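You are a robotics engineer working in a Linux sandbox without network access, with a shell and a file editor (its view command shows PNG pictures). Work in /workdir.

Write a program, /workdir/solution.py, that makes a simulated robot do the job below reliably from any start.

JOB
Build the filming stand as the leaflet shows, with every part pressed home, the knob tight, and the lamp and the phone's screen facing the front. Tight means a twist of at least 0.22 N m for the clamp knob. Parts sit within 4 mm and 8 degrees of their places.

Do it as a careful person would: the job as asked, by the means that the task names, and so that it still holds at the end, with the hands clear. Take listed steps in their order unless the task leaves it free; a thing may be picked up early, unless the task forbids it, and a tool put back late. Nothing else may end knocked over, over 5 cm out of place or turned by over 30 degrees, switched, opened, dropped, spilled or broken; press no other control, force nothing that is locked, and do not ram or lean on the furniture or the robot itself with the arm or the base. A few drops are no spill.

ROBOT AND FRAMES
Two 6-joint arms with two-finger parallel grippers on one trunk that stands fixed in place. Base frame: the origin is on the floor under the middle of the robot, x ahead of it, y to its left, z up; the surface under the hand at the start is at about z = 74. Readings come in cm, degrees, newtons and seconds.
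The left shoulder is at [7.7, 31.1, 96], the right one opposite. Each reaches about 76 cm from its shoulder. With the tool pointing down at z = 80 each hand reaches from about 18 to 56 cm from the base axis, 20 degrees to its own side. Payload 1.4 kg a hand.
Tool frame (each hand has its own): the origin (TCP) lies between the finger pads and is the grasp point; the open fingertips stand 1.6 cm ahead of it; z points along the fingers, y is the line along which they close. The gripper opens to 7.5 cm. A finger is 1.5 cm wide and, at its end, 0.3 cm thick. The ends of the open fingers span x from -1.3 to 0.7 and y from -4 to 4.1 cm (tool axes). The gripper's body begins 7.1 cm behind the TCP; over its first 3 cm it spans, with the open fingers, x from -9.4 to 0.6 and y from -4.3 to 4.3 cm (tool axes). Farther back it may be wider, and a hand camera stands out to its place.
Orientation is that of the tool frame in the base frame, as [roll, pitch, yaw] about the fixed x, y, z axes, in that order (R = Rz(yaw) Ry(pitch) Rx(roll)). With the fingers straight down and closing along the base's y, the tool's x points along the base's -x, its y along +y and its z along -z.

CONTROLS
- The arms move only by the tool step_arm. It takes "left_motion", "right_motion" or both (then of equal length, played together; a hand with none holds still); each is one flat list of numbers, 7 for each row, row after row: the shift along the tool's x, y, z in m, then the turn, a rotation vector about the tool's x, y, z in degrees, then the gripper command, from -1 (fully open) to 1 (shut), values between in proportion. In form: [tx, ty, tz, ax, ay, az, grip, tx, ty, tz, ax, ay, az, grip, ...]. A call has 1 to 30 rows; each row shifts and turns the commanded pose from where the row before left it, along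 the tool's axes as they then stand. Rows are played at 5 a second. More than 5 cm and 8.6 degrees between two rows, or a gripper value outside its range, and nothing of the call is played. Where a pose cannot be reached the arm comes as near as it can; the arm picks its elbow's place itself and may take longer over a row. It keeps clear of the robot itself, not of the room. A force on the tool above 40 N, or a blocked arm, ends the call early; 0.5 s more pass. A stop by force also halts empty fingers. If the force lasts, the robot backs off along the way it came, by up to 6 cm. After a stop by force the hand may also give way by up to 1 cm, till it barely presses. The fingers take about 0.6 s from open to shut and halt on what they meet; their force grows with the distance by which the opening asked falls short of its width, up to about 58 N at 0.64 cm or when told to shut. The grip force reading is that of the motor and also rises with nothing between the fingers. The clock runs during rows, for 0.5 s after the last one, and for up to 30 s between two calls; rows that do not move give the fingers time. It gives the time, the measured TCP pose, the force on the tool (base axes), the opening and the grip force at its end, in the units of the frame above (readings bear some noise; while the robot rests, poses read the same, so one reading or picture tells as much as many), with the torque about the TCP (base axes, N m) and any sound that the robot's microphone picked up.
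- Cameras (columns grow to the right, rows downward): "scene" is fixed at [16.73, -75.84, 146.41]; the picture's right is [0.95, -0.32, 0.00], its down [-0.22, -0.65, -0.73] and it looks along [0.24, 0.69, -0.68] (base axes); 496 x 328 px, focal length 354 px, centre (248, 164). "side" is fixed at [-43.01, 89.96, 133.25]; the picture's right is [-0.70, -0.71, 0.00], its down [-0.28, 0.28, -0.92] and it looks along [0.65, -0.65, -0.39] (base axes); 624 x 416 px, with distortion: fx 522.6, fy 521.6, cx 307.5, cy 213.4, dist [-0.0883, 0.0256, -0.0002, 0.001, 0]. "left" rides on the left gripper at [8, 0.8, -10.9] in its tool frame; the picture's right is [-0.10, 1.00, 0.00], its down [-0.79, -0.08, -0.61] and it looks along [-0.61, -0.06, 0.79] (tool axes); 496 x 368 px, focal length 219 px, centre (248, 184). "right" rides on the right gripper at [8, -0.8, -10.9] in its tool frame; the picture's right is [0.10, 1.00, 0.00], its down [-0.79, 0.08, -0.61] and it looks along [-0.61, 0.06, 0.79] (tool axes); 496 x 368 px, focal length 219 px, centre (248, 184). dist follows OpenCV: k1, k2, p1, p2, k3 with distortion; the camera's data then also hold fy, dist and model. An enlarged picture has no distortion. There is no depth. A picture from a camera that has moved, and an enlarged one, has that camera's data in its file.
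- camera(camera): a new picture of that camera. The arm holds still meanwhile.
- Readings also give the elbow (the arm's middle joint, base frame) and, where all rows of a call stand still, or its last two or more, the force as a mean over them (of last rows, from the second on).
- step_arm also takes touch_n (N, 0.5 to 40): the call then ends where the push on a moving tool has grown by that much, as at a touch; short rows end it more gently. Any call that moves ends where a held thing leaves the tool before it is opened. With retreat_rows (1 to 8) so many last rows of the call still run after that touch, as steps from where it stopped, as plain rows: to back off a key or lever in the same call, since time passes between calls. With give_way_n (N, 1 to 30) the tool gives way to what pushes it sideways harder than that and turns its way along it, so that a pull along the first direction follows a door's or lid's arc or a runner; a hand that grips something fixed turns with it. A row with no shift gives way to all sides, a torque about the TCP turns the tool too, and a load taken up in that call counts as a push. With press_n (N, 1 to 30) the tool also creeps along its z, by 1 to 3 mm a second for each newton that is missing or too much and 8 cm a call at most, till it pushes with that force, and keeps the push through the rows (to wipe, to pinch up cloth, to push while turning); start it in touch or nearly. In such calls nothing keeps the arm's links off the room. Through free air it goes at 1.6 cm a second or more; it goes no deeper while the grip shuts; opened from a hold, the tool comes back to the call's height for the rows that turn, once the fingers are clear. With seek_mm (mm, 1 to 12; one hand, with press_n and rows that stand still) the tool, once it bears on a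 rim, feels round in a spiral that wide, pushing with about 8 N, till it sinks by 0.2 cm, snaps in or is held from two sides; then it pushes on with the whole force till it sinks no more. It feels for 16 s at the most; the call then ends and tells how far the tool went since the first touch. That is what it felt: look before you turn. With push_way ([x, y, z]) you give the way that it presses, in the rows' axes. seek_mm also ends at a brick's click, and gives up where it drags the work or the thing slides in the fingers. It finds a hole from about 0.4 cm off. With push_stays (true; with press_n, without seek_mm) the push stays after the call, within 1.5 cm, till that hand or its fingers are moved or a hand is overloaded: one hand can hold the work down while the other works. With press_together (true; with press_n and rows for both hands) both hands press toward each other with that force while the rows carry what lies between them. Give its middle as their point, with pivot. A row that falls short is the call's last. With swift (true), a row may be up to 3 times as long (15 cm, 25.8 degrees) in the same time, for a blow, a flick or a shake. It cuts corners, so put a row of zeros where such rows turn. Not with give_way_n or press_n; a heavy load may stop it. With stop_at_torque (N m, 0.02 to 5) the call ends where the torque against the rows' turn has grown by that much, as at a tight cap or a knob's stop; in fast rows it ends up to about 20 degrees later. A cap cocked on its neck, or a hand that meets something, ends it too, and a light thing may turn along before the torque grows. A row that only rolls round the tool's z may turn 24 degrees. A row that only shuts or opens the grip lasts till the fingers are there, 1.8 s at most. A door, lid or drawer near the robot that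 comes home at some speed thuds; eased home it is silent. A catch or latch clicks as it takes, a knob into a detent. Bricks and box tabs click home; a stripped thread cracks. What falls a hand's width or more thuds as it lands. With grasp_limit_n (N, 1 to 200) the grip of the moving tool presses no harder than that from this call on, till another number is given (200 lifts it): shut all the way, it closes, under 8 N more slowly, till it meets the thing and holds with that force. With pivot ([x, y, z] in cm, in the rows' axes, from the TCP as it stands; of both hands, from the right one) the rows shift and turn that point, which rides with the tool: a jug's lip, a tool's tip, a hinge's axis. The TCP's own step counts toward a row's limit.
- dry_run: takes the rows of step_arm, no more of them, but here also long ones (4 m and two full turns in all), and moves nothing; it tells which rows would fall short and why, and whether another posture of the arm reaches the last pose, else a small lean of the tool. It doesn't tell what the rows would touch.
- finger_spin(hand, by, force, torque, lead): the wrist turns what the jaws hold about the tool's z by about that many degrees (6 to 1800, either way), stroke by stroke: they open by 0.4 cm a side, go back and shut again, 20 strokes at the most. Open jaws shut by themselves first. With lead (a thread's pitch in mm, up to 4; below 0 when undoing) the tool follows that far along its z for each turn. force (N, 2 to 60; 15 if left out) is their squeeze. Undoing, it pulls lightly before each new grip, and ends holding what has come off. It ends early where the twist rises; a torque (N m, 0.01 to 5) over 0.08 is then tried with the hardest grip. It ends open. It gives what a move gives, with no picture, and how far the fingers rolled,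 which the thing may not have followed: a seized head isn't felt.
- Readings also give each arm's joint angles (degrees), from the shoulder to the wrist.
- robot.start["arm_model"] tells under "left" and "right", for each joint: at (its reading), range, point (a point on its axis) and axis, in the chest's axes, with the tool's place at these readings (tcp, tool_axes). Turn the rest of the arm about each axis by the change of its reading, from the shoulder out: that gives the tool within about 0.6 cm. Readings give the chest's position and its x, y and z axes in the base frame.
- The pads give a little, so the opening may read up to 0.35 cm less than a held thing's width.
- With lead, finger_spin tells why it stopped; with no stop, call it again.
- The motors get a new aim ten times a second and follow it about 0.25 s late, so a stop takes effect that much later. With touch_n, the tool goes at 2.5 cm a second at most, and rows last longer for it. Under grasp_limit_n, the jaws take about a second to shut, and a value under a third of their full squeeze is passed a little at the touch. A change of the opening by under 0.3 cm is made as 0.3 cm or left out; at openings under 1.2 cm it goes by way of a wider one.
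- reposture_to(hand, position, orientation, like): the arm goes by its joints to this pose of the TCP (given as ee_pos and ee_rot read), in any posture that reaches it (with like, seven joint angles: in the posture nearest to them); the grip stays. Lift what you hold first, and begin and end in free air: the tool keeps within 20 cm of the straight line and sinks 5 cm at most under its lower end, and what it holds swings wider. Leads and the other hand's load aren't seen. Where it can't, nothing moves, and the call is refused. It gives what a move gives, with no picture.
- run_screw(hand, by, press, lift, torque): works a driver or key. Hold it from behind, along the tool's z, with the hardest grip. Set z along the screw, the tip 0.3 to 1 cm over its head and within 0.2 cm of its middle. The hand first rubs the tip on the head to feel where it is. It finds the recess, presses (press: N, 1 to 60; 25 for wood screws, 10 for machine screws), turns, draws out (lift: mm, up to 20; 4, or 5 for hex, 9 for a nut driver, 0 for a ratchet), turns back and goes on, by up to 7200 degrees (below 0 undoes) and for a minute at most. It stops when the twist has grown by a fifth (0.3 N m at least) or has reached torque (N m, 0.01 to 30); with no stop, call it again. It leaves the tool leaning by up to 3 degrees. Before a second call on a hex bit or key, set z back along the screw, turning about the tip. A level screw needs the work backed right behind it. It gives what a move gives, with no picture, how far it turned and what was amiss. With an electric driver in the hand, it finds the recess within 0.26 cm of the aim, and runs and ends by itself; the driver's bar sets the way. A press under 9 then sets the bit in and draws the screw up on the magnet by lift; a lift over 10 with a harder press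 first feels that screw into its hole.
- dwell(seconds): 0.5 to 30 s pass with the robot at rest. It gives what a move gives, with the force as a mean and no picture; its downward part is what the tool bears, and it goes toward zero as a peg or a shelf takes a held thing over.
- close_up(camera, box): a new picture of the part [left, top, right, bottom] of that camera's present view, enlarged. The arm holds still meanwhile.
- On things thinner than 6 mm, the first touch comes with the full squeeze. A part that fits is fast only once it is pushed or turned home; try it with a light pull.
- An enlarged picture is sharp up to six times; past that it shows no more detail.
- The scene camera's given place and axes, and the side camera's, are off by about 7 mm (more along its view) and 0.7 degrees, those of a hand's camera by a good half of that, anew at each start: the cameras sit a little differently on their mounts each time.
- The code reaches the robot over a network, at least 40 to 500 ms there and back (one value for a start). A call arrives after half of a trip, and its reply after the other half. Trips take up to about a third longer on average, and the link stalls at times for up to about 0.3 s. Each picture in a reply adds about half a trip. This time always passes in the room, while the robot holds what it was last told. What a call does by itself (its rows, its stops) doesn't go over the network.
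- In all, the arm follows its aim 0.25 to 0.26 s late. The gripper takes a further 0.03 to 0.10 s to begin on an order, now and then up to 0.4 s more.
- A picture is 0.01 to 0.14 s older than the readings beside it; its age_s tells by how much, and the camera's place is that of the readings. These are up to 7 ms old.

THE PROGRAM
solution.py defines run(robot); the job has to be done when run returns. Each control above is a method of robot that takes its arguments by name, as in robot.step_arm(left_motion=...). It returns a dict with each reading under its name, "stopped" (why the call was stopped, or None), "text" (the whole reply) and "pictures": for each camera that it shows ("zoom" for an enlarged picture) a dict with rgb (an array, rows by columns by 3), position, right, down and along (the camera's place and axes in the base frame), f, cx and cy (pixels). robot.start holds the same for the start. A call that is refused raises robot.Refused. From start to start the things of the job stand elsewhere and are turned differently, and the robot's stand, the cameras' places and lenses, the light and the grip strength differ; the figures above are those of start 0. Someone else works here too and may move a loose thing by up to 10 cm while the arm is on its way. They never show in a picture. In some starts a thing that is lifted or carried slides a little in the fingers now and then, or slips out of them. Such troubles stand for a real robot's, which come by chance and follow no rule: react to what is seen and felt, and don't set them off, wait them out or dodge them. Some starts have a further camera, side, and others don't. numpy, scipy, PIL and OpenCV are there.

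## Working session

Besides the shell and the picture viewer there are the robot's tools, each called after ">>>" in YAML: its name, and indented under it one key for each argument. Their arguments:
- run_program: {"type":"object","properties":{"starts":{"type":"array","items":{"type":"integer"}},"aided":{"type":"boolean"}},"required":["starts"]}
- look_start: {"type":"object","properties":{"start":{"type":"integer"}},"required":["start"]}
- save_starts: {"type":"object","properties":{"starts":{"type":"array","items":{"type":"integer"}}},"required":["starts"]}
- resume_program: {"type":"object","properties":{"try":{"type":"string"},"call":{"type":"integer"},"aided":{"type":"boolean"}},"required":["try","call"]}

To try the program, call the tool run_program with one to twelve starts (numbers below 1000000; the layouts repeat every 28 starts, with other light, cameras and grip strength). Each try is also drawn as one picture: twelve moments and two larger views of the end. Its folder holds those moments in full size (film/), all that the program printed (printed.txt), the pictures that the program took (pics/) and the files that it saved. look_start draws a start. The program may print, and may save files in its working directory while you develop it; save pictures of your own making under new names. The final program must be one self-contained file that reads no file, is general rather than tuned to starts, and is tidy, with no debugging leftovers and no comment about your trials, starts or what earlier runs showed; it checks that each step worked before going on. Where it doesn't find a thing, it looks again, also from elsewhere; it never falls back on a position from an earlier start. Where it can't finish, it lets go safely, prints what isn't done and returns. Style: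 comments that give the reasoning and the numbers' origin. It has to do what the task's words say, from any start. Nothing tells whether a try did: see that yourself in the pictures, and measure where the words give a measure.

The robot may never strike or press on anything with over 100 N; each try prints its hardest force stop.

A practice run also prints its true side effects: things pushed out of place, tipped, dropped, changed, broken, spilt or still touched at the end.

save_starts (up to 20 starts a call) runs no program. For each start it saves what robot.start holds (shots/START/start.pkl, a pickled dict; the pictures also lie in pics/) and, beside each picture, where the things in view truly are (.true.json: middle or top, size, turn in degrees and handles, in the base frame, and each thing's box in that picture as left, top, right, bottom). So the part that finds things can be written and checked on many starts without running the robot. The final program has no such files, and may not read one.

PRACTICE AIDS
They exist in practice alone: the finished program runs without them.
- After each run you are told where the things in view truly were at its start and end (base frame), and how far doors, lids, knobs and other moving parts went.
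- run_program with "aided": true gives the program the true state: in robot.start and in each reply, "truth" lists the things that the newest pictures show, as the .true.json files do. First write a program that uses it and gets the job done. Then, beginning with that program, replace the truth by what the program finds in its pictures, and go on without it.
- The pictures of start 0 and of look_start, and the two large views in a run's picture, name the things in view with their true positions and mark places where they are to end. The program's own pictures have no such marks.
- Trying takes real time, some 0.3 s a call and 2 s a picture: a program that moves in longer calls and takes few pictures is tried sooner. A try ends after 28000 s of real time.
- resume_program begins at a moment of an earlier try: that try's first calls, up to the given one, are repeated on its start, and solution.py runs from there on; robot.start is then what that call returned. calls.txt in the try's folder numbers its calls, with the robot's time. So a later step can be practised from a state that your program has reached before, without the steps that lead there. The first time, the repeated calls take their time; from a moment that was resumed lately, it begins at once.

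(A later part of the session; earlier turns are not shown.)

```bash
cd /workdir && cat src/c_kinematics.py src/d_parts.py src/e_belief.py
```

```text
from b_vision import *

# --------------------------------------------------------------------------------------
# The arms' geometry, from robot.start["arm_model"]. Both arms are alike once joints 1, 5
# and 6 of the left one are counted the other way round, and joint 5 from its middle.
# --------------------------------------------------------------------------------------
SIDES = {"left": 1, "right": -1}
FOOT, SHOULDER, UPPER_ARM, FOREARM, WRIST, TOOL = (6, 30, 96), 2.0, 26.4, (-6.0, 24.5), 7.4, (4.4, 16.62)
LINKS = [shift(SHOULDER), shift(z=UPPER_ARM), shift(FOREARM[0], 0, FOREARM[1]), shift(z=WRIST), np.eye(4),
         shift(TOOL[0], 0, TOOL[1])]
AXES = (2, 1, 1, 1, 0, 2)
# Joint 1 and joint 3 are held to less than their range: clear of the trunk and of the stretched elbow.
LOW, HIGH = np.array([-110, -60, 28, -88, -88, -118.0]), np.array([110, 110, 170, 88, 88, 118.0])


def foot(side):
    return np.array(FOOT, float) * (1, SIDES[side], 1)


def chain(q, side):
    """Frames of the six links and of the tool, for one row of joint angles or many."""
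    q = np.radians(q)
    T, frames = pose(p=foot(side)), []
    for j, (axis, link) in enumerate(zip(AXES, LINKS)):
        a, b = (axis + 1) % 3, (axis + 2) % 3
        joint = np.tile(np.eye(4), q.shape[:-1] + (1, 1))
        joint[..., a, a] = joint[..., b, b] = np.cos(q[..., j])
        joint[..., b, a] = np.sin(q[..., j])
        joint[..., a, b] = -joint[..., b, a]
        frames.append(T @ joint)
        T = frames[-1] @ link
    return np.stack(frames + [T], -3)


def forward(q, side):
    return chain(q, side)[..., 6, :, :]


def inverse(T, side):
    """Joint angles for one tool pose or many (elbow up); a pose too far off gives a straight elbow."""
    wrist = T[..., :3, 3] - T[..., :3, 0] * TOOL[0] - T[..., :3, 2] * TOOL[1] - foot(side)
    q1 = np.arctan2(wrist[..., 1], wrist[..., 0])
    c, s = np.cos(q1)[..., None], np.sin(q1)[..., None]
    radial, sideways = c * T[..., 0, :3] + s * T[..., 1, :3], c * T[..., 1, :3] - s * T[..., 0, :3]
    pitch = np.arctan2(radial[..., 2], T[..., 2, 2]) % (2 * math.pi)
    r = np.hypot(wrist[..., 0], wrist[..., 1]) - SHOULDER - WRIST * np.sin(pitch)
    z = wrist[..., 2] - WRIST * np.cos(pitch)
    fore = math.hypot(*FOREARM)
    bend = np.arccos(np.clip((r * r + z * z - UPPER_ARM ** 2 - fore ** 2) / (2 * UPPER_ARM * fore), -1, 1))
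    q2 = np.arctan2(r, z) - np.arctan2(fore * np.sin(bend), UPPER_ARM + fore * np.cos(bend))
    q3 = bend - math.atan2(*FOREARM)
    q5, q6 = -np.arcsin(np.clip(sideways[..., 2], -1, 1)), np.arctan2(sideways[..., 0], sideways[..., 1])
    return np.degrees(np.stack([q1, q2, q3, pitch - q2 - q3, q5, q6], -1))


def leeway(q):
    """Degrees left to the nearest joint limit; below zero, the pose is out of reach."""
    return np.minimum(q - LOW, HIGH - q).min(-1)


def joint_axes(frames):
    return np.stack([frames[..., j, :3, axis] for j, axis in enumerate(AXES)], -2)


def joint_twists(frames, point):
    """Columns: the twist about the point that one degree of each joint gives."""
    axes = joint_axes(frames)
    return np.c_[cross(axes, point - frames[:6, :3, 3]), axes].T * math.pi / 180


def torques(frames, point, force):
    """N m on each joint from a force (N) at a point."""
    return (joint_axes(frames) * cross(point[..., None, :] - frames[..., :6, :3, 3], np.asarray(force, float))).sum(-1) / 100


def gravity_torques(frames, load=0.0):
    """N m on each joint, from rough link masses (link, centre, kg) and a load at the TCP."""
    masses = [(1, (0, 0, 13), 1.3), (2, (-5, 0, 12), 1.0), (3, (0, 0, 6), 0.5), (6, (-3, 0, -12), 0.9), (6, (0, 0, 0), load)]
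    return sum(torques(frames, frames[..., link, :3, :] @ np.r_[centre, 1], -9.81 * mass * Z) * (np.arange(6) <= link)
               for link, centre, mass in masses)


def euler_pose(position, angles):
    return shift(*position) @ turn(Z, angles[2]) @ turn(Y, angles[1]) @ turn(X, angles[0])


def euler_angles(T):
    return np.degrees([math.atan2(T[2, 1], T[2, 2]), -math.asin(T[2, 0]), math.atan2(T[1, 0], T[0, 0])])
from c_kinematics import *

# --------------------------------------------------------------------------------------
# The kit. Sizes are measured from enlarged pictures, to about 0.2 mm. Each thing's frame has
# its origin in the middle of its underside, z up as it sits in the stand, the front at -y.
# --------------------------------------------------------------------------------------
TABLE, BOARD = 74.0, 74.6  # heights of the table top and of the work board on it
PAD = 0.7                  # the middle of a grip lies this far ahead of the TCP, 0.8 cm from the fingertips


class Kind:
    """A sort of thing: its look, a plainer body for clearance, and how it can rest and be held.

    turns: its symmetry about z. rests: the directions of its own that can point down, of which
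    the first few (steady) are safe to put it down on. grips: (middle, closing axis, width, cost).
    """

    def __init__(self, name, solids, body=None, turns=1, rests=(-Z,), steady=1, grips=(), mass=0.03, squeeze=200):
        self.name, self.turns, self.grips, self.mass, self.squeeze = name, turns, grips, mass, squeeze
        size = np.ptp(np.vstack([s.corners for s in solids]), axis=0).max()
        self.shape, self.body = Shape(solids, 0.12 if size < 30 else 0.5), Shape(body or solids, None)
        self.symmetries = np.array([turn(Z, 360 * k / turns) for k in range(turns)])
        self.rests = [swing(unit(np.array(down, float)), -Z) for down in rests]
        self.rests = [shift(*-apply(R, self.shape.middle)[:2], -apply(R, self.shape.corners)[:, 2].min()) @ R
                      for R in self.rests]
        self.steady = self.rests[:steady]

    def probes(self):
        return surface(self.body.solids, max(0.6, self.body.reach / 9))[0]


def both_ways(middle, width, cost=0.0):
    return [(middle, X, width, cost), (middle, Y, width, cost)]


def all_round(height, width):
    return [((0, 0, height), turn(Z, angle)[:3, 0], width, 0.0) for angle in range(0, 180, 15)]


def stand_arm(name, length, colour):
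    bar = box(length - 2.89, 1.76, 0, 1.57, colour, ((length + 0.51) / 2, 0))
    return Kind(name, walls((3.39, 3.39), (2.11, 2.11), 0, 2, colour) + bar
                + walls((2.38, 2.38), (1.29, 1.29), 0, 1.99, colour, (length, 0)),
                box(3.4, 3.4, 0, 2, colour) + bar + box(2.4, 2.4, 0, 2, colour, (length, 0)),
                rests=[-Z, Z, (0.5 / length, 1, 0), (0.5 / length, -1, 0)], steady=4,
                grips=[((0, 0, 1.25), Y, 3.4, 0), ((3.9, 0, 1.15), Y, 1.76, 1.5), ((3.9, 0, 0.8), Z, 1.57, 3)])


def holed(wide, deep, holes):
    """A wooden block with the mouths of its holes (x, y, width, depth) drawn on top."""
    return box(wide, deep, 0, 2.2, "wood") + [box(w, d, 2.2, 2.21, "hole", (x, y))[0] for x, y, w, d in holes]


PEG = box(1.19, 1.19, 0, 1.4, "black", radius=0.05)
SOCKET, FRAME = (0, 2.5), (6.8, -3.4)

BASE = Kind("base", box(20, 14, 0, 1.2, "dark", radius=0.2) + walls((3.78, 3.78), (2.1, 2.1), 1.2, 3.4, "dark", SOCKET)
            + walls((3.8, 5.6), (3.2, 5.0), 1.2, 1.79, "dark", FRAME) + box(6.05, 1.82, 1.2, 1.22, "white", (-5.49, -5.4)),
            box(20, 14, 0, 1.2, "dark") + box(3.8, 3.8, 1.2, 3.4, "dark", SOCKET) + box(3.8, 5.6, 1.2, 1.8, "dark", FRAME),
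            grips=both_ways((*SOCKET, 2.4), 3.8), mass=0.6)
REMOTE = Kind("shutter remote", box(3.0, 4.8, 0, 1.56, "white", radius=0.28) + lathe([(0.91, 1.56), (0.91, 1.6)], "red"),
              box(3.0, 4.8, 0, 1.6, "white"), turns=2, rests=[-Z, X, Z], steady=2,
              grips=[((0, 0, 1.55), X, 3.0, 0), ((0, 0, 1.55), Y, 4.8, 0.5), ((0, 0, 1.1), X, 3.0, 0.5)])
COLUMN = Kind("column", box(1.95, 1.95, 0, 2.2, "metal") + box(3.17, 3.17, 2.2, 2.56, "metal")
              + box(1.95, 1.95, 2.56, 13.78, "metal") + lathe([(0.4, 13.78), (0.4, 15.6)], "metal", sides=12),
              box(1.96, 1.96, 0, 15.6, "metal") + box(3.2, 3.2, 2.2, 2.6, "metal"),
              turns=4, rests=[(1, 0, 0.054), -Z], mass=0.15,
              grips=[g for z, cost in ((6, 0.3), (8, 0), (10, 0.2), (12.4, 0.6)) for g in both_ways((0, 0, z), 2.0, cost)])
SLEEVE = Kind("sleeve", walls((3.17, 3.17), (2.11, 2.11), 0, 1.8, "black"), box(3.2, 3.2, 0, 1.8, "black"),
              turns=4, rests=[-Z, X], grips=both_ways((0, 0, 1.2), 3.2))
SHORT_ARM, LONG_ARM = stand_arm("short arm", 7.5, "red"), stand_arm("long arm", 11.5, "blue")
MEDIUM_ARM = stand_arm("medium arm", 8.0, "yellow")
KNOB = Kind("clamp knob", lathe([(1.76, 0), (1.82, 0.3), (1.82, 1.6), (1.7, 1.96)], "black")
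            + lathe([(0.45, -0.01), (0.45, 0)], "hole", sides=12),
            lathe([(1.87, 0), (1.87, 2.0)], "black", sides=12), turns=24, rests=[-Z, X, Z], steady=2, grips=all_round(1.2, 3.6))
CRADLE = Kind("cradle", PEG + box(15.6, 1.78, 1.4, 1.73, "light") + walls((15.6, 1.78), (15.0, 1.01), 1.73, 3.39, "light"),
              PEG + box(15.6, 1.8, 1.4, 3.4, "light"), turns=2, rests=[Y, Z], mass=0.05,
              grips=[((x, 0, 2.6), Y, 1.8, abs(x) / 4) for x in (0, -2.5, 2.5)]
              + [((x, 0.0, 2.4), Z, 2.0, abs(x) / 4) for x in (-2.6, 2.6, -3.6, 3.6)])
LAMP = Kind("lamp", PEG + box(2.18, 2.18, 1.4, 2.0, "black", radius=0.08) + box(6.4, 1.94, 2.0, 6.6, "black", radius=0.3)
            + box(5.8, 0.04, 2.28, 6.29, "led", (0, -0.99)),
            PEG + box(2.2, 2.2, 1.4, 2.0, "black") + box(6.4, 2.0, 2.0, 6.6, "black"),
            rests=[(0, 1, 0.02), (0, -1, 0.02), X, -X, Z], steady=2, mass=0.08,
            grips=[((0, 0, 4.6), Y, 2.0, 0), ((0, 0, 5.5), Y, 2.0, 0.2), ((0, 0, 4.3), X, 6.4, 0.6), ((0, 0, 5.2), X, 6.4, 0.7)])
MICROPHONE = Kind("microphone", PEG + box(2.2, 2.2, 1.4, 2.59, "black", radius=0.08)
                  + lathe([(0.8, 2.59), (0.8, 5.95), (0.65, 6.1)], "metal"),
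                  PEG + box(2.2, 2.2, 1.4, 2.6, "black") + lathe([(0.85, 2.6), (0.85, 6.1)], "metal", sides=8),
                  turns=4, rests=[(1, 0, 0.088)], grips=both_ways((0, 0, 2.3), 2.2) + both_ways((0, 0, 4.3), 1.6, 0.5))
PHONE = Kind("phone", box(14.8, 0.88, 0, 7.1, "purple", radius=0.35) + box(14.1, 0.02, 0.35, 6.75, "black", (0, -0.45)),
             box(14.8, 0.9, 0, 7.1, "purple"), rests=[Y, -Y], steady=0, mass=0.19,
             grips=[((0, 0, 5.2), Y, 0.9, 0), ((0, 0, 4.0), Y, 0.9, 0.2), ((0, 0, 3.55), Z, 7.1, 4)])
WINDSCREEN = Kind("windscreen", lathe([(1.48, 0), (1.645, 0.6), (1.645, 2.8), (1.31, 3.59), (0.59, 4.0)], "orange"),
                  lathe([(1.62, 0), (1.62, 3.2), (1.0, 4.0)], "orange", sides=12), turns=24, rests=[-Z, X],
                  grips=all_round(2.0, 3.1), mass=0.005, squeeze=12)
PHONE_BLOCK = Kind("phone block", holed(7, 18, [(-2, 0, 1.06, 15.2), (1.8, 0, 1.36, 1.36)]), box(7, 18, 0, 2.2, "wood"))
# The phone hides much of its block, so at first the two are sought as one.
PHONE_IN_BLOCK = Kind("phone in its block", PHONE_BLOCK.shape.solids + box(0.88, 14.8, 2.2, 7.55, "phone", (-2, 0), 0.35))
PARTS_BLOCK = Kind("parts block", holed(11, 19, [(-3, 7, 2.16, 2.16), (3, 0, 1.36, 1.36), (-3, -6, 1.36, 1.36)]),
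                   box(11, 19, 0, 2.2, "wood"))
LEAFLET = Kind("leaflet", box(42, 0.1, 0, 29.7, "white"), box(44, 2, -1, 30.7, "white"), rests=[(0, 0.5, -0.866)])
WORK_BOARD = Kind("work board", box(84, 35, 0, 0.6, "mat"), turns=2)


# --------------------------------------------------------------------------------------
# The hand, in the tool frame, from the description and from pictures of it.
# --------------------------------------------------------------------------------------
def finger(side, opening, tip=1.33, grow=0.0):
    """Two wedges; the tips close a little ahead of the roots."""
    rings = [[(x, side * y, z) for x, y in ((front + grow, inner), (back - grow, inner),
                                             (front + grow, opening / 2 + thick + grow),
                                             (back - grow, opening / 2 + 0.8 * thick + grow))]
             for z, front, back, thick in ((tip, 0.62, -0.5, 0.29), (-1.2, 0.6, -2.9, 0.76), (-5.6, 0.8, -6.6, 2.39))
             for inner in [opening / 2 - 0.035 + 0.05 * (1.33 - z) - grow / 2]]
    return [Solid(rings[0] + rings[1], "black"), Solid(rings[1] + rings[2], "black")]


PALM = (box(10.2, 8.8, -9.5, -7.1, "black", (-4.4, 0)) + lathe([(3.2, -19), (3.2, -9.5)], "black", (-4.4, 0), 8)
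        + box(9.6, 2.4, -13.0, -11.6, "black", (3.3, 0)) + box(3.6, 4.6, -14.2, -10.4, "black", (9.3, 0)))


@functools.lru_cache(None)
def hand_outline(opening, camera):
    """What the hand hides; its own camera is left out when that camera is the one that looks."""
    roots = box(9.3, opening + 4.9, -7.1, -5.6, "black", (-3.85, 0))
    return Shape(finger(1, opening, 1.42, 0.09) + finger(-1, opening, 1.42, 0.09) + roots + PALM[:4 if camera else 2], None)


def hand_probes():
    """Small balls (x, y, z, radius, side) that cover the shut hand; side says which way a ball goes on opening."""
    tip, wedge = finger(1, 0, 1.5, 0.04)
    root = box(9.3, 2.2, -7.1, -5.6, "black", (-3.85, 1.3))
    rows = [np.c_[points * (1, side, 1), np.full(len(points), radius), np.full(len(points), side)]
            for solids, spacing, radius in (([tip], 0.7, 0.0), ([wedge] + root, 1.6, 0.3))
            for points in [surface(solids, spacing)[0]] for side in (1, -1)]
    palm = surface([Solid(s.corners - 0.3 * np.sign(s.corners - s.corners.mean(0)), "black") for s in PALM], 1.6)[0]
    return np.vstack(rows + [np.c_[palm, np.full(len(palm), 0.6), np.zeros(len(palm))]])


HAND = hand_probes()


def hand_points(opening):
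    """The middles of these balls at one opening, or at each of many."""
    return HAND[:, :3] + np.multiply.outer(np.asarray(opening) / 2, np.outer(HAND[:, 4], Y))


# Larger balls (link, centre, radius) for the whole arm; link 6 is the tool.
ARM_BALLS = ([(1, (0, 0, z), 5.0) for z in (2, 9, 16, 24)] + [(2, (-5.5, 0, z), 4.8) for z in (3, 10, 17, 24)]
             + [(3, (0, 0, 6), 4.8), (3, (-4, 0, 7), 4.0)]
             + [(6, centre, radius) for centre, radius in (((-4.4, 0, -15), 4.0), ((-6, 0, -7), 6.0), ((-2, 0, -7), 6.0),
                                                           ((-1, 0, -1.5), 4.2), ((3, 0, -12.3), 2.0), ((9.3, 0, -12.3), 2.8))])
BALL_RADII = np.array([radius for _, _, radius in ARM_BALLS])
LINK_BALLS = sum(link < 6 for link, _, _ in ARM_BALLS)


def arm_balls(frames):
    return np.stack([frames[..., link, :3, :3] @ np.array(centre, float) + frames[..., link, :3, 3]
                     for link, centre, _ in ARM_BALLS], -2)


# The beam, the shoulders and the pole, with the margin that the robot keeps from them (found with dry_run).
TRUNK = Shape(box(32.8, 87, 79.3, 85.9, "black") + box(12, 12, 85, 170, "black")
              + [lathe([(6.2, 85), (6.2, 100)], "black", foot(side)[:2], 12)[0] for side in SIDES], None)
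from d_parts import *

# --------------------------------------------------------------------------------------
# What is known, and how well. The arms read some degrees off and the cameras sit askew, so
# one Kalman filter holds their errors together with the places of all things. Each picture
# then corrects whichever of them is most in doubt.
# --------------------------------------------------------------------------------------
class Belief:
    def __init__(self):
        self.x, self.P = np.zeros(0), np.zeros((0, 0))

    def add(self, cov):
        """New variables; returns their slot."""
        slot = slice(len(self.x), len(self.x) + len(cov))
        self.x, self.P = np.pad(self.x, (0, len(cov))), np.pad(self.P, (0, len(cov)))
        self.P[slot, slot] = cov
        return slot

    def zeros(self):
        return np.zeros((6, len(self.x)))

    def covariance(self, H):
        return H @ self.P @ H.T

    def define(self, slot, H, noise):
        """Let a slot's error be H times the present errors, plus some noise."""
        shared, own = H @ self.P, self.covariance(H) + noise
        self.x[slot], self.P[slot], self.P[:, slot] = 0, shared, shared.T
        self.P[slot, slot] = own

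    def fade(self, slot, keep, cov):
        """Let a slot forget part of its value and tend back to its first covariance."""
        self.x[slot] *= keep
        self.P[slot] *= keep
        self.P[:, slot] *= keep
        self.P[slot, slot] += (1 - keep ** 2) * cov

    def update(self, H, information, evidence, floor):
        """Take in a measurement of H x in information form; it is never trusted beyond the floor."""
        gain = self.P @ H.T @ inv(np.eye(len(H)) + information @ (self.covariance(H) + floor))
        self.x += gain @ evidence
        self.P -= gain @ information @ H @ self.P
        self.P = (self.P + self.P.T) / 2


def turned(T):
    """Carries a twist from a frame's own axes to its parent's."""
    return np.kron(np.eye(2), T[:3, :3])


class Room:
    """The parent of all frames that ride on nothing."""

    def __init__(self):
        self.belief, self.T = Belief(), np.eye(4)

    def jacobian(self, point):
        return self.belief.zeros()


class Frame:
    """A pose in a parent frame, known but for a small twist."""

    def __init__(self, parent, local, cov):
        self.belief, self.parent, self.anchor = parent.belief, parent, local
        self.slot = self.belief.add(cov)

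    @property
    def local(self):
        return nudge(self.anchor, self.belief.x[self.slot])

    @property
    def T(self):
        return self.parent.T @ self.local

    def jacobian(self, point):
        """The twist about a point in the room that each of the filter's variables gives this frame."""
        H = self.parent.jacobian(point)
        H[:, self.slot] += lever(point - self.T[:3, 3]) @ turned(self.parent.T)
        return H

    def reset(self, parent, local, cov):
        """Start anew from a pose in a parent frame."""
        self.parent, self.anchor = parent, local
        self.belief.define(self.slot, self.belief.zeros(), cov)

    def hand_to(self, parent):
        """Ride on another frame from now on, from the same pose and with the same doubts."""
        T = self.T
        H = turned(parent.T).T @ (self.jacobian(T[:3, 3]) - parent.jacobian(T[:3, 3]))
        self.belief.define(self.slot, H, 0)
        self.parent, self.anchor = parent, inv(parent.T) @ T

    def loosen(self, cov):
        """It may have moved in its parent frame by this much."""
        self.belief.P[self.slot, self.slot] += cov


class Thing(Frame):
    def __init__(self, kind, parent, local, cov):
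        super().__init__(parent, local, cov)
        self.kind, self.name = kind, kind.name

    @property
    def middle(self):
        return apply(self.T, self.kind.shape.middle)
```

```bash
cd /workdir && cat src/f_arm.py src/g_bench.py
```

```text
from e_belief import *

# --------------------------------------------------------------------------------------
# One arm. Its joints are springs with dry friction, so it is commanded joint by joint: a
# moving joint is led by its friction, and a force is asked for as a stretch of the springs.
# The figures are per joint, measured by moving the arm to and fro and pressing on the table.
# --------------------------------------------------------------------------------------
FRICTION = np.array([0.55, 1.08, 0.98, 0.9, 0.8, 0.95])  # degrees of stretch at which a joint slips
SAG = np.array([0, 0.12, 0.05, 0.1, 0.07, 0])            # the middle of that band
STIFFNESS = np.radians([80, 80, 80, 10, 10, 10])         # N m for each degree of stretch
FLEX = np.array([0, 0.05, 0.02, 0.5, 0.7, 0.45])         # unread degrees for each N m of load
BACKLASH = np.array([0.16, 0.06, 0.02, 0.045, 0.05, 0.04])
WOBBLE = np.eye(6) * 0.1 ** 2                            # what these leave unexplained
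WIDEST = 7.5


class Trouble(Exception):
    """A step did not go as planned."""


def camera_pose(picture):
    u, _, v = np.linalg.svd(np.array([picture["right"], picture["down"], picture["along"]]).T)
    return pose(u @ v, picture["position"])


class Arm:
    """Also the frame of its tool. Joint angles are always those that the motors read."""

    def __init__(self, robot, side, room):
        self.robot, self.side, self.belief = robot, side, room.belief
        self.offsets = self.belief.add(np.diag([0.4, 0.5, 0.5, 2.5, 1.0, 1.8]) ** 2)
        self.flex = self.belief.add(np.diag(0.3 * FLEX + 0.01) ** 2)
        self.wobble = self.belief.add(WOBBLE)
        self.root = Frame(room, shift(*foot(side)), spread(1.0, 0.3, 0.4, 0.4, 0.7, 0.1))
        self.load, self.opening, self.slack, self.heard = None, WIDEST, np.zeros(6), []
        self.q = inverse(self._read_pose(robot.start), side)
        self.take(robot.start)
        self.mount = inv(self._read_pose(robot.start)) @ camera_pose(robot.start["pictures"][side])
        self.eye = Frame(self, self.mount, spread(0.4, 0.3, 0.45, 0.3, 0.3, 0.3))
        self.aim = None  # the commanded joint angles, while they are known

    # ---- where the arm truly is

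    def _weight(self, q):
        return gravity_torques(chain(q, self.side), self.load.kind.mass if self.load else 0.0)

    def _error(self, q):
        x = self.belief.x
        return x[self.offsets] + x[self.wobble] + (FLEX + x[self.flex]) * self._weight(q) - self.slack

    def frames(self, q):
        return self.root.T @ shift(*-foot(self.side)) @ chain(q + self._error(q), self.side)

    def joints(self, T, rough=False):
        """The readings at which the tool truly has this pose (or each of many)."""
        q = inverse(shift(*foot(self.side)) @ inv(self.root.T) @ T, self.side)
        return q - (self.belief.x[self.offsets] if rough else self._error(q))

    @property
    def T(self):
        key = self.q.tobytes(), self.slack.tobytes(), self.belief.x[:self.root.slot.stop].tobytes(), self.load
        if getattr(self, "_key", None) != key:
            self._key, self._frames = key, self.frames(self.q)
        return self._frames[6]

    def jacobian(self, point):
        H, J = self.root.jacobian(point), joint_twists(self.frames(self.q), point)
        H[:, self.offsets], H[:, self.wobble], H[:, self.flex] = J, J, J * self._weight(self.q)
        return H

    # ---- readings

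    def _read_pose(self, reply):
        return euler_pose(reply[self.side + "_ee_pos"], reply[self.side + "_ee_rot"])

    def take(self, reply, way=()):
        self.reply, self.width = reply, reply[self.side + "_width"]
        if "heard" in reply:
            self.heard.append(str(reply["heard"]))
        self.moved_to(self._read_pose(reply), way)

    def moved_to(self, read_pose, way=()):
        """Note new readings; the way there tells on which side of its backlash each joint lies."""
        q = inverse(read_pose, self.side)
        self.slack = np.clip(self.slack + q - self.q, -BACKLASH, BACKLASH)
        for passed in way:
            self.slack = np.where(np.abs(q - passed) > 0.8, BACKLASH * np.sign(q - passed), self.slack)
        self.belief.fade(self.wobble, math.exp(-norm(q - self.q) / 40), WOBBLE)
        self.q = q

    # ---- commands

    def resync(self):
        """Make the command known again, and free of any push, by commanding the pose that is read."""
        T = forward(self.rest(self.q), self.side)
        try:
            self.take(self.robot.reposture_to(hand=self.side, position=T[:3, 3].tolist(), orientation=euler_angles(T).tolist()))
            self.aim = inverse(T, self.side)
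        except self.robot.Refused:
            self.aim = self.rest(self.q)

    def rest(self, q, force=(0, 0, 0)):
        """The command under which the arm stays at q, bears its load and exerts a force at the TCP."""
        frames = chain(q, self.side)
        weight = 9.81 * self.load.kind.mass if self.load else 0.0
        return q + SAG + torques(frames, frames[..., 6, :3, 3], np.asarray(force) + weight * Z) / STIFFNESS

    def play(self, aims, **options):
        """Command these joint angles, one row each. False if the robot stopped short."""
        if self.aim is None:
            self.resync()
        poses = forward(np.vstack([self.aim, aims]), self.side)
        steps = []
        for A, B in zip(poses, poses[1:]):
            far, angle = apart(A, B)
            between_rows = slide(A, B, max(1, math.ceil(max(far / 4.8, angle / 8.3))))
            steps += list(inv(between_rows[:-1]) @ between_rows[1:])
        grip = 1 - 2 * self.opening / WIDEST
        rows = [[*D[:3, 3] / 100, *np.degrees(rotvec(D[:3, :3])), grip] for D in steps]
        way = [self.q] + list(aims[:-3])
        for first in range(0, len(rows), 30):
            reply = self.robot.step_arm(**{self.side + "_motion": np.ravel(rows[first:first + 30]).tolist()}, **options)
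            self.take(reply, way if first + 30 >= len(rows) else ())
            if reply["stopped"] or any("out of reach" in key for key in reply):
                self.aim = None
                return False
        self.aim = None if "press_n" in options else np.array(aims[-1])
        return True

    def follow(self, way, speed=1.0, force=(0, 0, 0), **options):
        """Go through joint waypoints, easing in and out; at speed 1 a row is 3.5 cm or 6 degrees."""
        way = np.vstack([self.q, way])
        poses = forward(way, self.side)
        lengths = [max(far / 3.5, angle / 6, np.abs(b - a).max() / 6) + 1e-6
                   for a, b, A, B in zip(way, way[1:], poses, poses[1:]) for far, angle in [apart(A, B)]]
        marks, stops = np.r_[0, np.cumsum(lengths)], [0.0]
        while stops[-1] < marks[-1]:
            done = stops[-1]
            stops.append(done + min(speed, 0.25 + 0.6 * done, 0.08 + 0.4 * (marks[-1] - done)))
        Q = np.array([np.interp(stops, marks, joint) for joint in way.T]).T
        # A joint is led only while it has further to go than its shortest slip.
        pace = np.diff(Q, axis=0)
        lead = 0.8 * FRICTION * np.sign(pace) * (np.abs(pace) > 0.01) * (np.ptp(Q, axis=0) > 0.25)
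        return self.play(self.rest(Q[1:], force) + lead, **options)

    def line(self, T, speed=0.4, **options):
        """Take the tool to a pose on a straight line."""
        return self.follow(self.joints(slide(self.T, T, 1 + int(apart(self.T, T)[0]))[1:]), speed, **options)

    def settle(self, T, point, allowed, tries=6):
        """Bring the tool to a pose. allowed: the covariance of a harmless error about the point.

        A joint slips by no less than 0.3 degrees and stops some 0.12 degrees from its aim, so
        each try moves only those few joints that promise the smallest error.
        """
        weights = inv(np.linalg.cholesky(allowed))
        boost = np.zeros(6)
        for _ in range(tries + 1):
            error = weights @ lever(point - self.T[:3, 3]) @ between(self.T, T)
            if norm(error) < 1 or _ == tries:
                break
            J = weights @ joint_twists(self.frames(self.q), point)
            best = norm(error) ** 2, np.zeros(6)
            for chosen in map(np.array, itertools.product((0, 1), repeat=6)):
                step = np.linalg.solve((J * chosen).T @ (J * chosen) + 0.01 * np.eye(6), (J * chosen).T @ error)
                step = np.sign(step) * np.maximum(np.abs(step), 0.3) * chosen
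                left = norm(J @ step - error) ** 2 + ((0.12 * J * chosen) ** 2).sum()
                best = min(best, (left, step), key=lambda option: option[0])
            step, before = best[1], self.q
            if not step.any():
                break
            self.play([self.rest(self.q + step) + np.sign(step) * (0.8 * FRICTION + boost)] * 2)
            boost = np.where((step != 0) & (np.abs(self.q - before) < 0.1), boost + 0.15, 0)
        return norm(error)

    def grip(self, opening, squeeze=200):
        self.opening = float(np.clip(opening, 0, WIDEST))
        return self.play([self.rest(self.q)], grasp_limit_n=squeeze)
from f_arm import *

# --------------------------------------------------------------------------------------
# The workplace as a whole: looking at things, and finding a free way among them.
# --------------------------------------------------------------------------------------
ATTITUDES = np.array([turn(Y, -outward) @ turn(X, sideways) @ turn(Z, yaw) @ turn(Y, 180) for outward in range(-30, 61, 10)
                      for sideways in range(-40, 41, 20) for yaw in range(-90, 91, 30)])


class Bench:
    def __init__(self, robot):
        self.robot, self.room, self.things = robot, Room(), []
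        self.belief, self.reserved, self.unseen = self.room.belief, [], []
        self.arms = {side: Arm(robot, side, self.room) for side in SIDES}
        self.lenses = robot.start["pictures"]
        self.eyes = {name: self.arms[name].eye if name in SIDES else
                     Frame(self.room, camera_pose(picture), spread(0.8, 0.8, 0.8, 0.6, 0.6, 0.6))
                     for name, picture in self.lenses.items()}

    def add(self, kind, T, cov):
        self.things.append(Thing(kind, self.room, T, cov))
        return self.things[-1]

    @property
    def board(self):
        return next(t for t in self.things if t.kind is WORK_BOARD)

    def all(self, kind):
        return [t for t in self.things if t.kind is kind]

    def standing(self):
        return [t for t in self.things if not isinstance(t.parent, Arm)]

    def on_table(self, points):
        """Roughly: the table goes on for 20 cm round the board, but for 4 cm only at the robot's side."""
        if not self.all(WORK_BOARD):
            return (np.abs(points[..., :2] - (48, 0)) < (34, 68)).all(-1)
        return (np.abs(apply(inv(self.board.T), points)[..., :2] - (0, 5)) < (62, 30)).all(-1)

    def other(self, arm):
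        return next(a for a in self.arms.values() if a is not arm)

    # ---- looking

    def view(self, name, picture):
        """Wrap a picture with its camera and with what the robot hides in it."""
        arm = self.arms.get(name)
        if arm:
            arm.moved_to(camera_pose(picture) @ inv(arm.mount))
        covers = [(hand_outline(round(a.width, 1), a is not arm), inv(self.eyes[name].T) @ a.T) for a in self.arms.values()]
        balls = [ball for a in self.arms.values() if a is not arm
                 for ball in zip(arm_balls(a.frames(a.q))[:LINK_BALLS], BALL_RADII)]
        view = View(picture, self.eyes[name].T, covers, balls)
        view.eye = self.eyes[name]
        return view

    def picture(self, name, points=None, margin=1.0):
        """A new picture, enlarged round some points with a margin in cm."""
        lens = View(self.lenses[name], self.eyes[name].T)
        if points is None:
            half, middle = lens.size / 2, lens.size / 2
        else:
            pixels = np.clip(lens.project(points), 0, lens.size)
            near = max(np.linalg.norm(points - lens.camera[:3, 3], axis=1).min(), 5)
            half = np.ptp(pixels, axis=0) / 2 + margin * lens.f / near
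            # An enlarged picture is sharp up to six times.
            half = lens.size / 2 * np.clip((half / (lens.size / 2)).max(), 1 / 6, 1)
            middle = np.clip((pixels.min(0) + pixels.max(0)) / 2, half, lens.size - half)
        corners = [int(round(v)) for v in (*(middle - half), *(middle + half))]
        return self.view(name, self.robot.close_up(camera=name, box=corners)["pictures"]["zoom"])

    def keep(self, view):
        """Pin a view's camera to the room, so that the view stays of use after the arm has moved on."""
        view.eye = Frame(view.eye, np.eye(4), np.zeros((6, 6)))
        view.eye.hand_to(self.room)
        return view

    def hiders(self, *but):
        return [(t.kind.body, t.T) for t in self.things if t not in but and t.kind is not WORK_BOARD]

    def observe(self, view, thing, least=0.35):
        """Fit a thing in a view and, if enough of its edges are there, believe it. Returns the fit."""
        T, view.camera = thing.T, view.eye.T
        H = thing.jacobian(T[:3, 3]) - view.eye.jacobian(T[:3, 3])
        # However sharp the picture, the shapes and the lens are true to 0.15 mm across, 0.4 % in range.
        sight = thing.middle - view.camera[:3, 3]
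        floor = spread(0.015, 0.015, 0.015, 0.15, 0.15, 0.15)
        floor[:3, :3] += 0.004 ** 2 * np.outer(sight, sight)
        prior = self.belief.covariance(H) + floor
        others = [(t.kind.shape, t.T) for t in self.things if t is not thing and t.kind is not WORK_BOARD]
        result = fit([view], [(thing.kind.shape, np.eye(4))], T, prior, others)
        if result.support >= least:
            self.believe(H, T, prior, result, floor)
        return result

    def believe(self, H, T, prior, result, floor):
        self.belief.update(H, result.information, (result.information + inv(prior)) @ between(T, result.T), floor)

    def calibrate_eye(self, arm):
        """Find where the hand's camera truly sits, from the fingers in its picture."""
        fingers = Shape(finger(1, arm.width) + finger(-1, arm.width))
        view = self.picture(arm.side, apply(arm.T, fingers.corners[fingers.corners[:, 2] > -2]), 1.5)
        view.covers = []
        T = arm.T
        H = arm.jacobian(T[:3, 3]) - arm.eye.jacobian(T[:3, 3])
        floor = spread(0.03, 0.02, 0.05, 0.3, 0.3, 0.3)
        prior = self.belief.covariance(H) + floor
        result = fit([view], [(fingers, np.eye(4))], T, prior)
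        if result.support > 0.4:
            self.believe(H, T, prior, result, floor)
        return result

    # ---- clearance

    def obstacles(self, *but):
        return [(t.kind.body, t.T) for t in self.standing() if t not in but] + self.unseen

    def gaps(self, points, radii, obstacles, table=True):
        """For each row of balls: the least distance to the table and the obstacles, up to 4 cm."""
        gap = np.minimum((points[..., 2] - radii - TABLE).min(-1), 4.0) if table else np.full(len(points), 4.0)
        low, high = points.min(-2), points.max(-2)
        for shape, T in obstacles:
            corners = apply(T, shape.corners)
            lower, upper = corners.min(0) - 4 - radii.max(), corners.max(0) + 4 + radii.max()
            rows = np.flatnonzero(((high > lower) & (low < upper)).all(-1))
            row, ball = np.nonzero(((points[rows] > lower) & (points[rows] < upper)).all(-1))
            if len(row):
                np.minimum.at(gap, rows[row], shape.distance(apply(inv(T), points[rows[row], ball])) - radii[ball])
        return gap

    def hand_gaps(self, tools, opening, obstacles):
        return self.gaps(apply(tools, hand_points(opening)), HAND[:, 3], obstacles + [(TRUNK, np.eye(4))])

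    def thing_gaps(self, kind, poses, obstacles):
        return self.gaps(apply(poses, kind.probes), np.zeros(len(kind.probes)), obstacles)

    def arm_gaps(self, arm, frames, obstacles, other=True):
        """The links against the things and the trunk, and the whole arm against the other arm."""
        balls = arm_balls(frames)
        gap = np.minimum(self.gaps(balls[:, :LINK_BALLS], BALL_RADII[:LINK_BALLS], obstacles),
                         (TRUNK.distance(balls[:, 6:LINK_BALLS]) - BALL_RADII[6:LINK_BALLS]).min(-1) + 1)
        if other:
            theirs = arm_balls(self.other(arm).frames(self.other(arm).q))
            apart_by = np.linalg.norm(balls[:, :, None] - theirs, axis=-1) - BALL_RADII[:, None] - BALL_RADII
            gap = np.minimum(gap, apart_by.min((1, 2)) - 3)
        return gap

    def clearance(self, arm, Q, other=True):
        frames, obstacles = arm.frames(Q), self.obstacles()
        gap = np.minimum(self.arm_gaps(arm, frames, obstacles, other),
                         self.hand_gaps(frames[:, 6], max(arm.width, arm.opening), obstacles))
        if arm.load:
            gap = np.minimum(gap, self.thing_gaps(arm.load.kind, frames[:, 6] @ arm.load.local, obstacles))
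        return gap

    # ---- going places

    def route(self, arm, goal):
        """Joint waypoints to the goal that keep 2 cm clear, or near the ends as clear as these are."""
        ends = np.array([arm.q, goal])
        tools, end_gaps = arm.frames(ends)[:, 6], self.clearance(arm, ends)

        def lifted(end, height):
            return np.clip(arm.joints(shift(z=max(0, height - tools[end, 2, 3])) @ tools[end]), LOW + 1, HIGH - 1)

        def candidates():
            yield []
            for rise in (3, 6, 9, 13, 17, 22):
                height = tools[:, 2, 3].min() + rise
                yield [lifted(0, height), lifted(1, height)]
            for rise in (2, 5, 9):
                height = tools[:, 2, 3].max() + rise
                yield [lifted(0, height), lifted(1, height)]
            for attempt in range(120):
                up = [lifted(end, tools[end, 2, 3] + RANDOM.uniform(0, 14)) for end in (0, 1)]
                via = (up[0] + up[1]) / 2 + (RANDOM.normal(size=6) * (8, 8, 10, 15, 10, 25) - (0, 8, 5, 0, 0, 0)) * (0.4 + attempt / 70)
                yield [up[0], np.clip(via, LOW + 1, HIGH - 1), up[1]]

        best = -np.inf, None
        for vias in candidates():
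            way = np.array([arm.q, *vias, goal])
            marks = np.r_[0, np.cumsum(np.abs(np.diff(way, axis=0)) @ (0.7, 0.6, 0.6, 0.4, 0.3, 0.15) + 1e-6)]
            stops = np.linspace(0, marks[-1], 3 + int(marks[-1] / 2))
            Q = np.array([np.interp(stops, marks, joint) for joint in way.T]).T
            needed = np.minimum(2.0, np.minimum(end_gaps[0] + 0.08 * stops, end_gaps[1] + 0.08 * stops[::-1]) - 0.25)
            spare = (self.clearance(arm, Q) - needed).min()
            if spare >= 0:
                return Q[1:]
            best = max(best, (spare, Q[1:]), key=lambda option: option[0])
        if best[0] < -1.0:
            raise Trouble(f"no free way for the {arm.side} arm")
        return best[1]

    def go(self, arm, T, speed=1.0):
        goal = arm.joints(T)
        if leeway(goal) < -1:
            raise Trouble(f"out of the {arm.side} arm's reach")
        if not arm.follow(self.route(arm, goal), speed):
            raise Trouble(f"the {arm.side} arm was stopped on its way")

    def park(self, arm):
        """Out to the arm's own side, where it is in the way of neither the other arm nor the cameras."""
        T = shift(*foot(arm.side)) @ turn(Z, 85 * SIDES[arm.side]) @ shift(22, 0, 4) @ turn(Y, 180)
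        if apart(arm.T, T)[0] > 4:
            self.go(arm, T)

    def go_look(self, point, distance, arms=None, avoid=()):
        """Bring a hand's camera over a point, with a clear sight that is unlike those from the eyes to avoid."""
        options = []
        for arm in arms or self.arms.values():
            # The fingers fill the lower half of the picture, so the point goes into the upper half.
            sight = apply(arm.eye.local, distance * unit(Z - 0.38 * Y))
            tools = shift(*point) @ turn(Z, heading(point - foot(arm.side))) @ ATTITUDES @ shift(*-sight)
            Q, rays = arm.joints(tools, True), unit(apply(tools, arm.eye.local[None, :3, 3])[:, 0] - point)
            cost = 10 * (1 - rays[:, 2]) + 5 / np.maximum(leeway(Q), 1) + np.abs(Q - arm.q).max(1) / 100
            for eye in avoid:
                cost += 6 * np.clip((rays @ unit(eye - point) - 0.85) / 0.15, 0, 1)
            good = np.flatnonzero(leeway(Q) > 3)
            options += [(cost[i], arm, tools[i], rays[i]) for i in good[self.clearance(arm, Q[good], False) > 2]]
        for _, arm, T, ray in sorted(options, key=lambda option: option[0]):
            line = point + np.outer(np.arange(5, distance - 5), ray)
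            if self.gaps(line[None], np.zeros(len(line)), self.hiders())[0] > 0.7:
                self.park(self.other(arm))
                self.go(arm, T)
                return arm
        raise Trouble("no place to look from")
```

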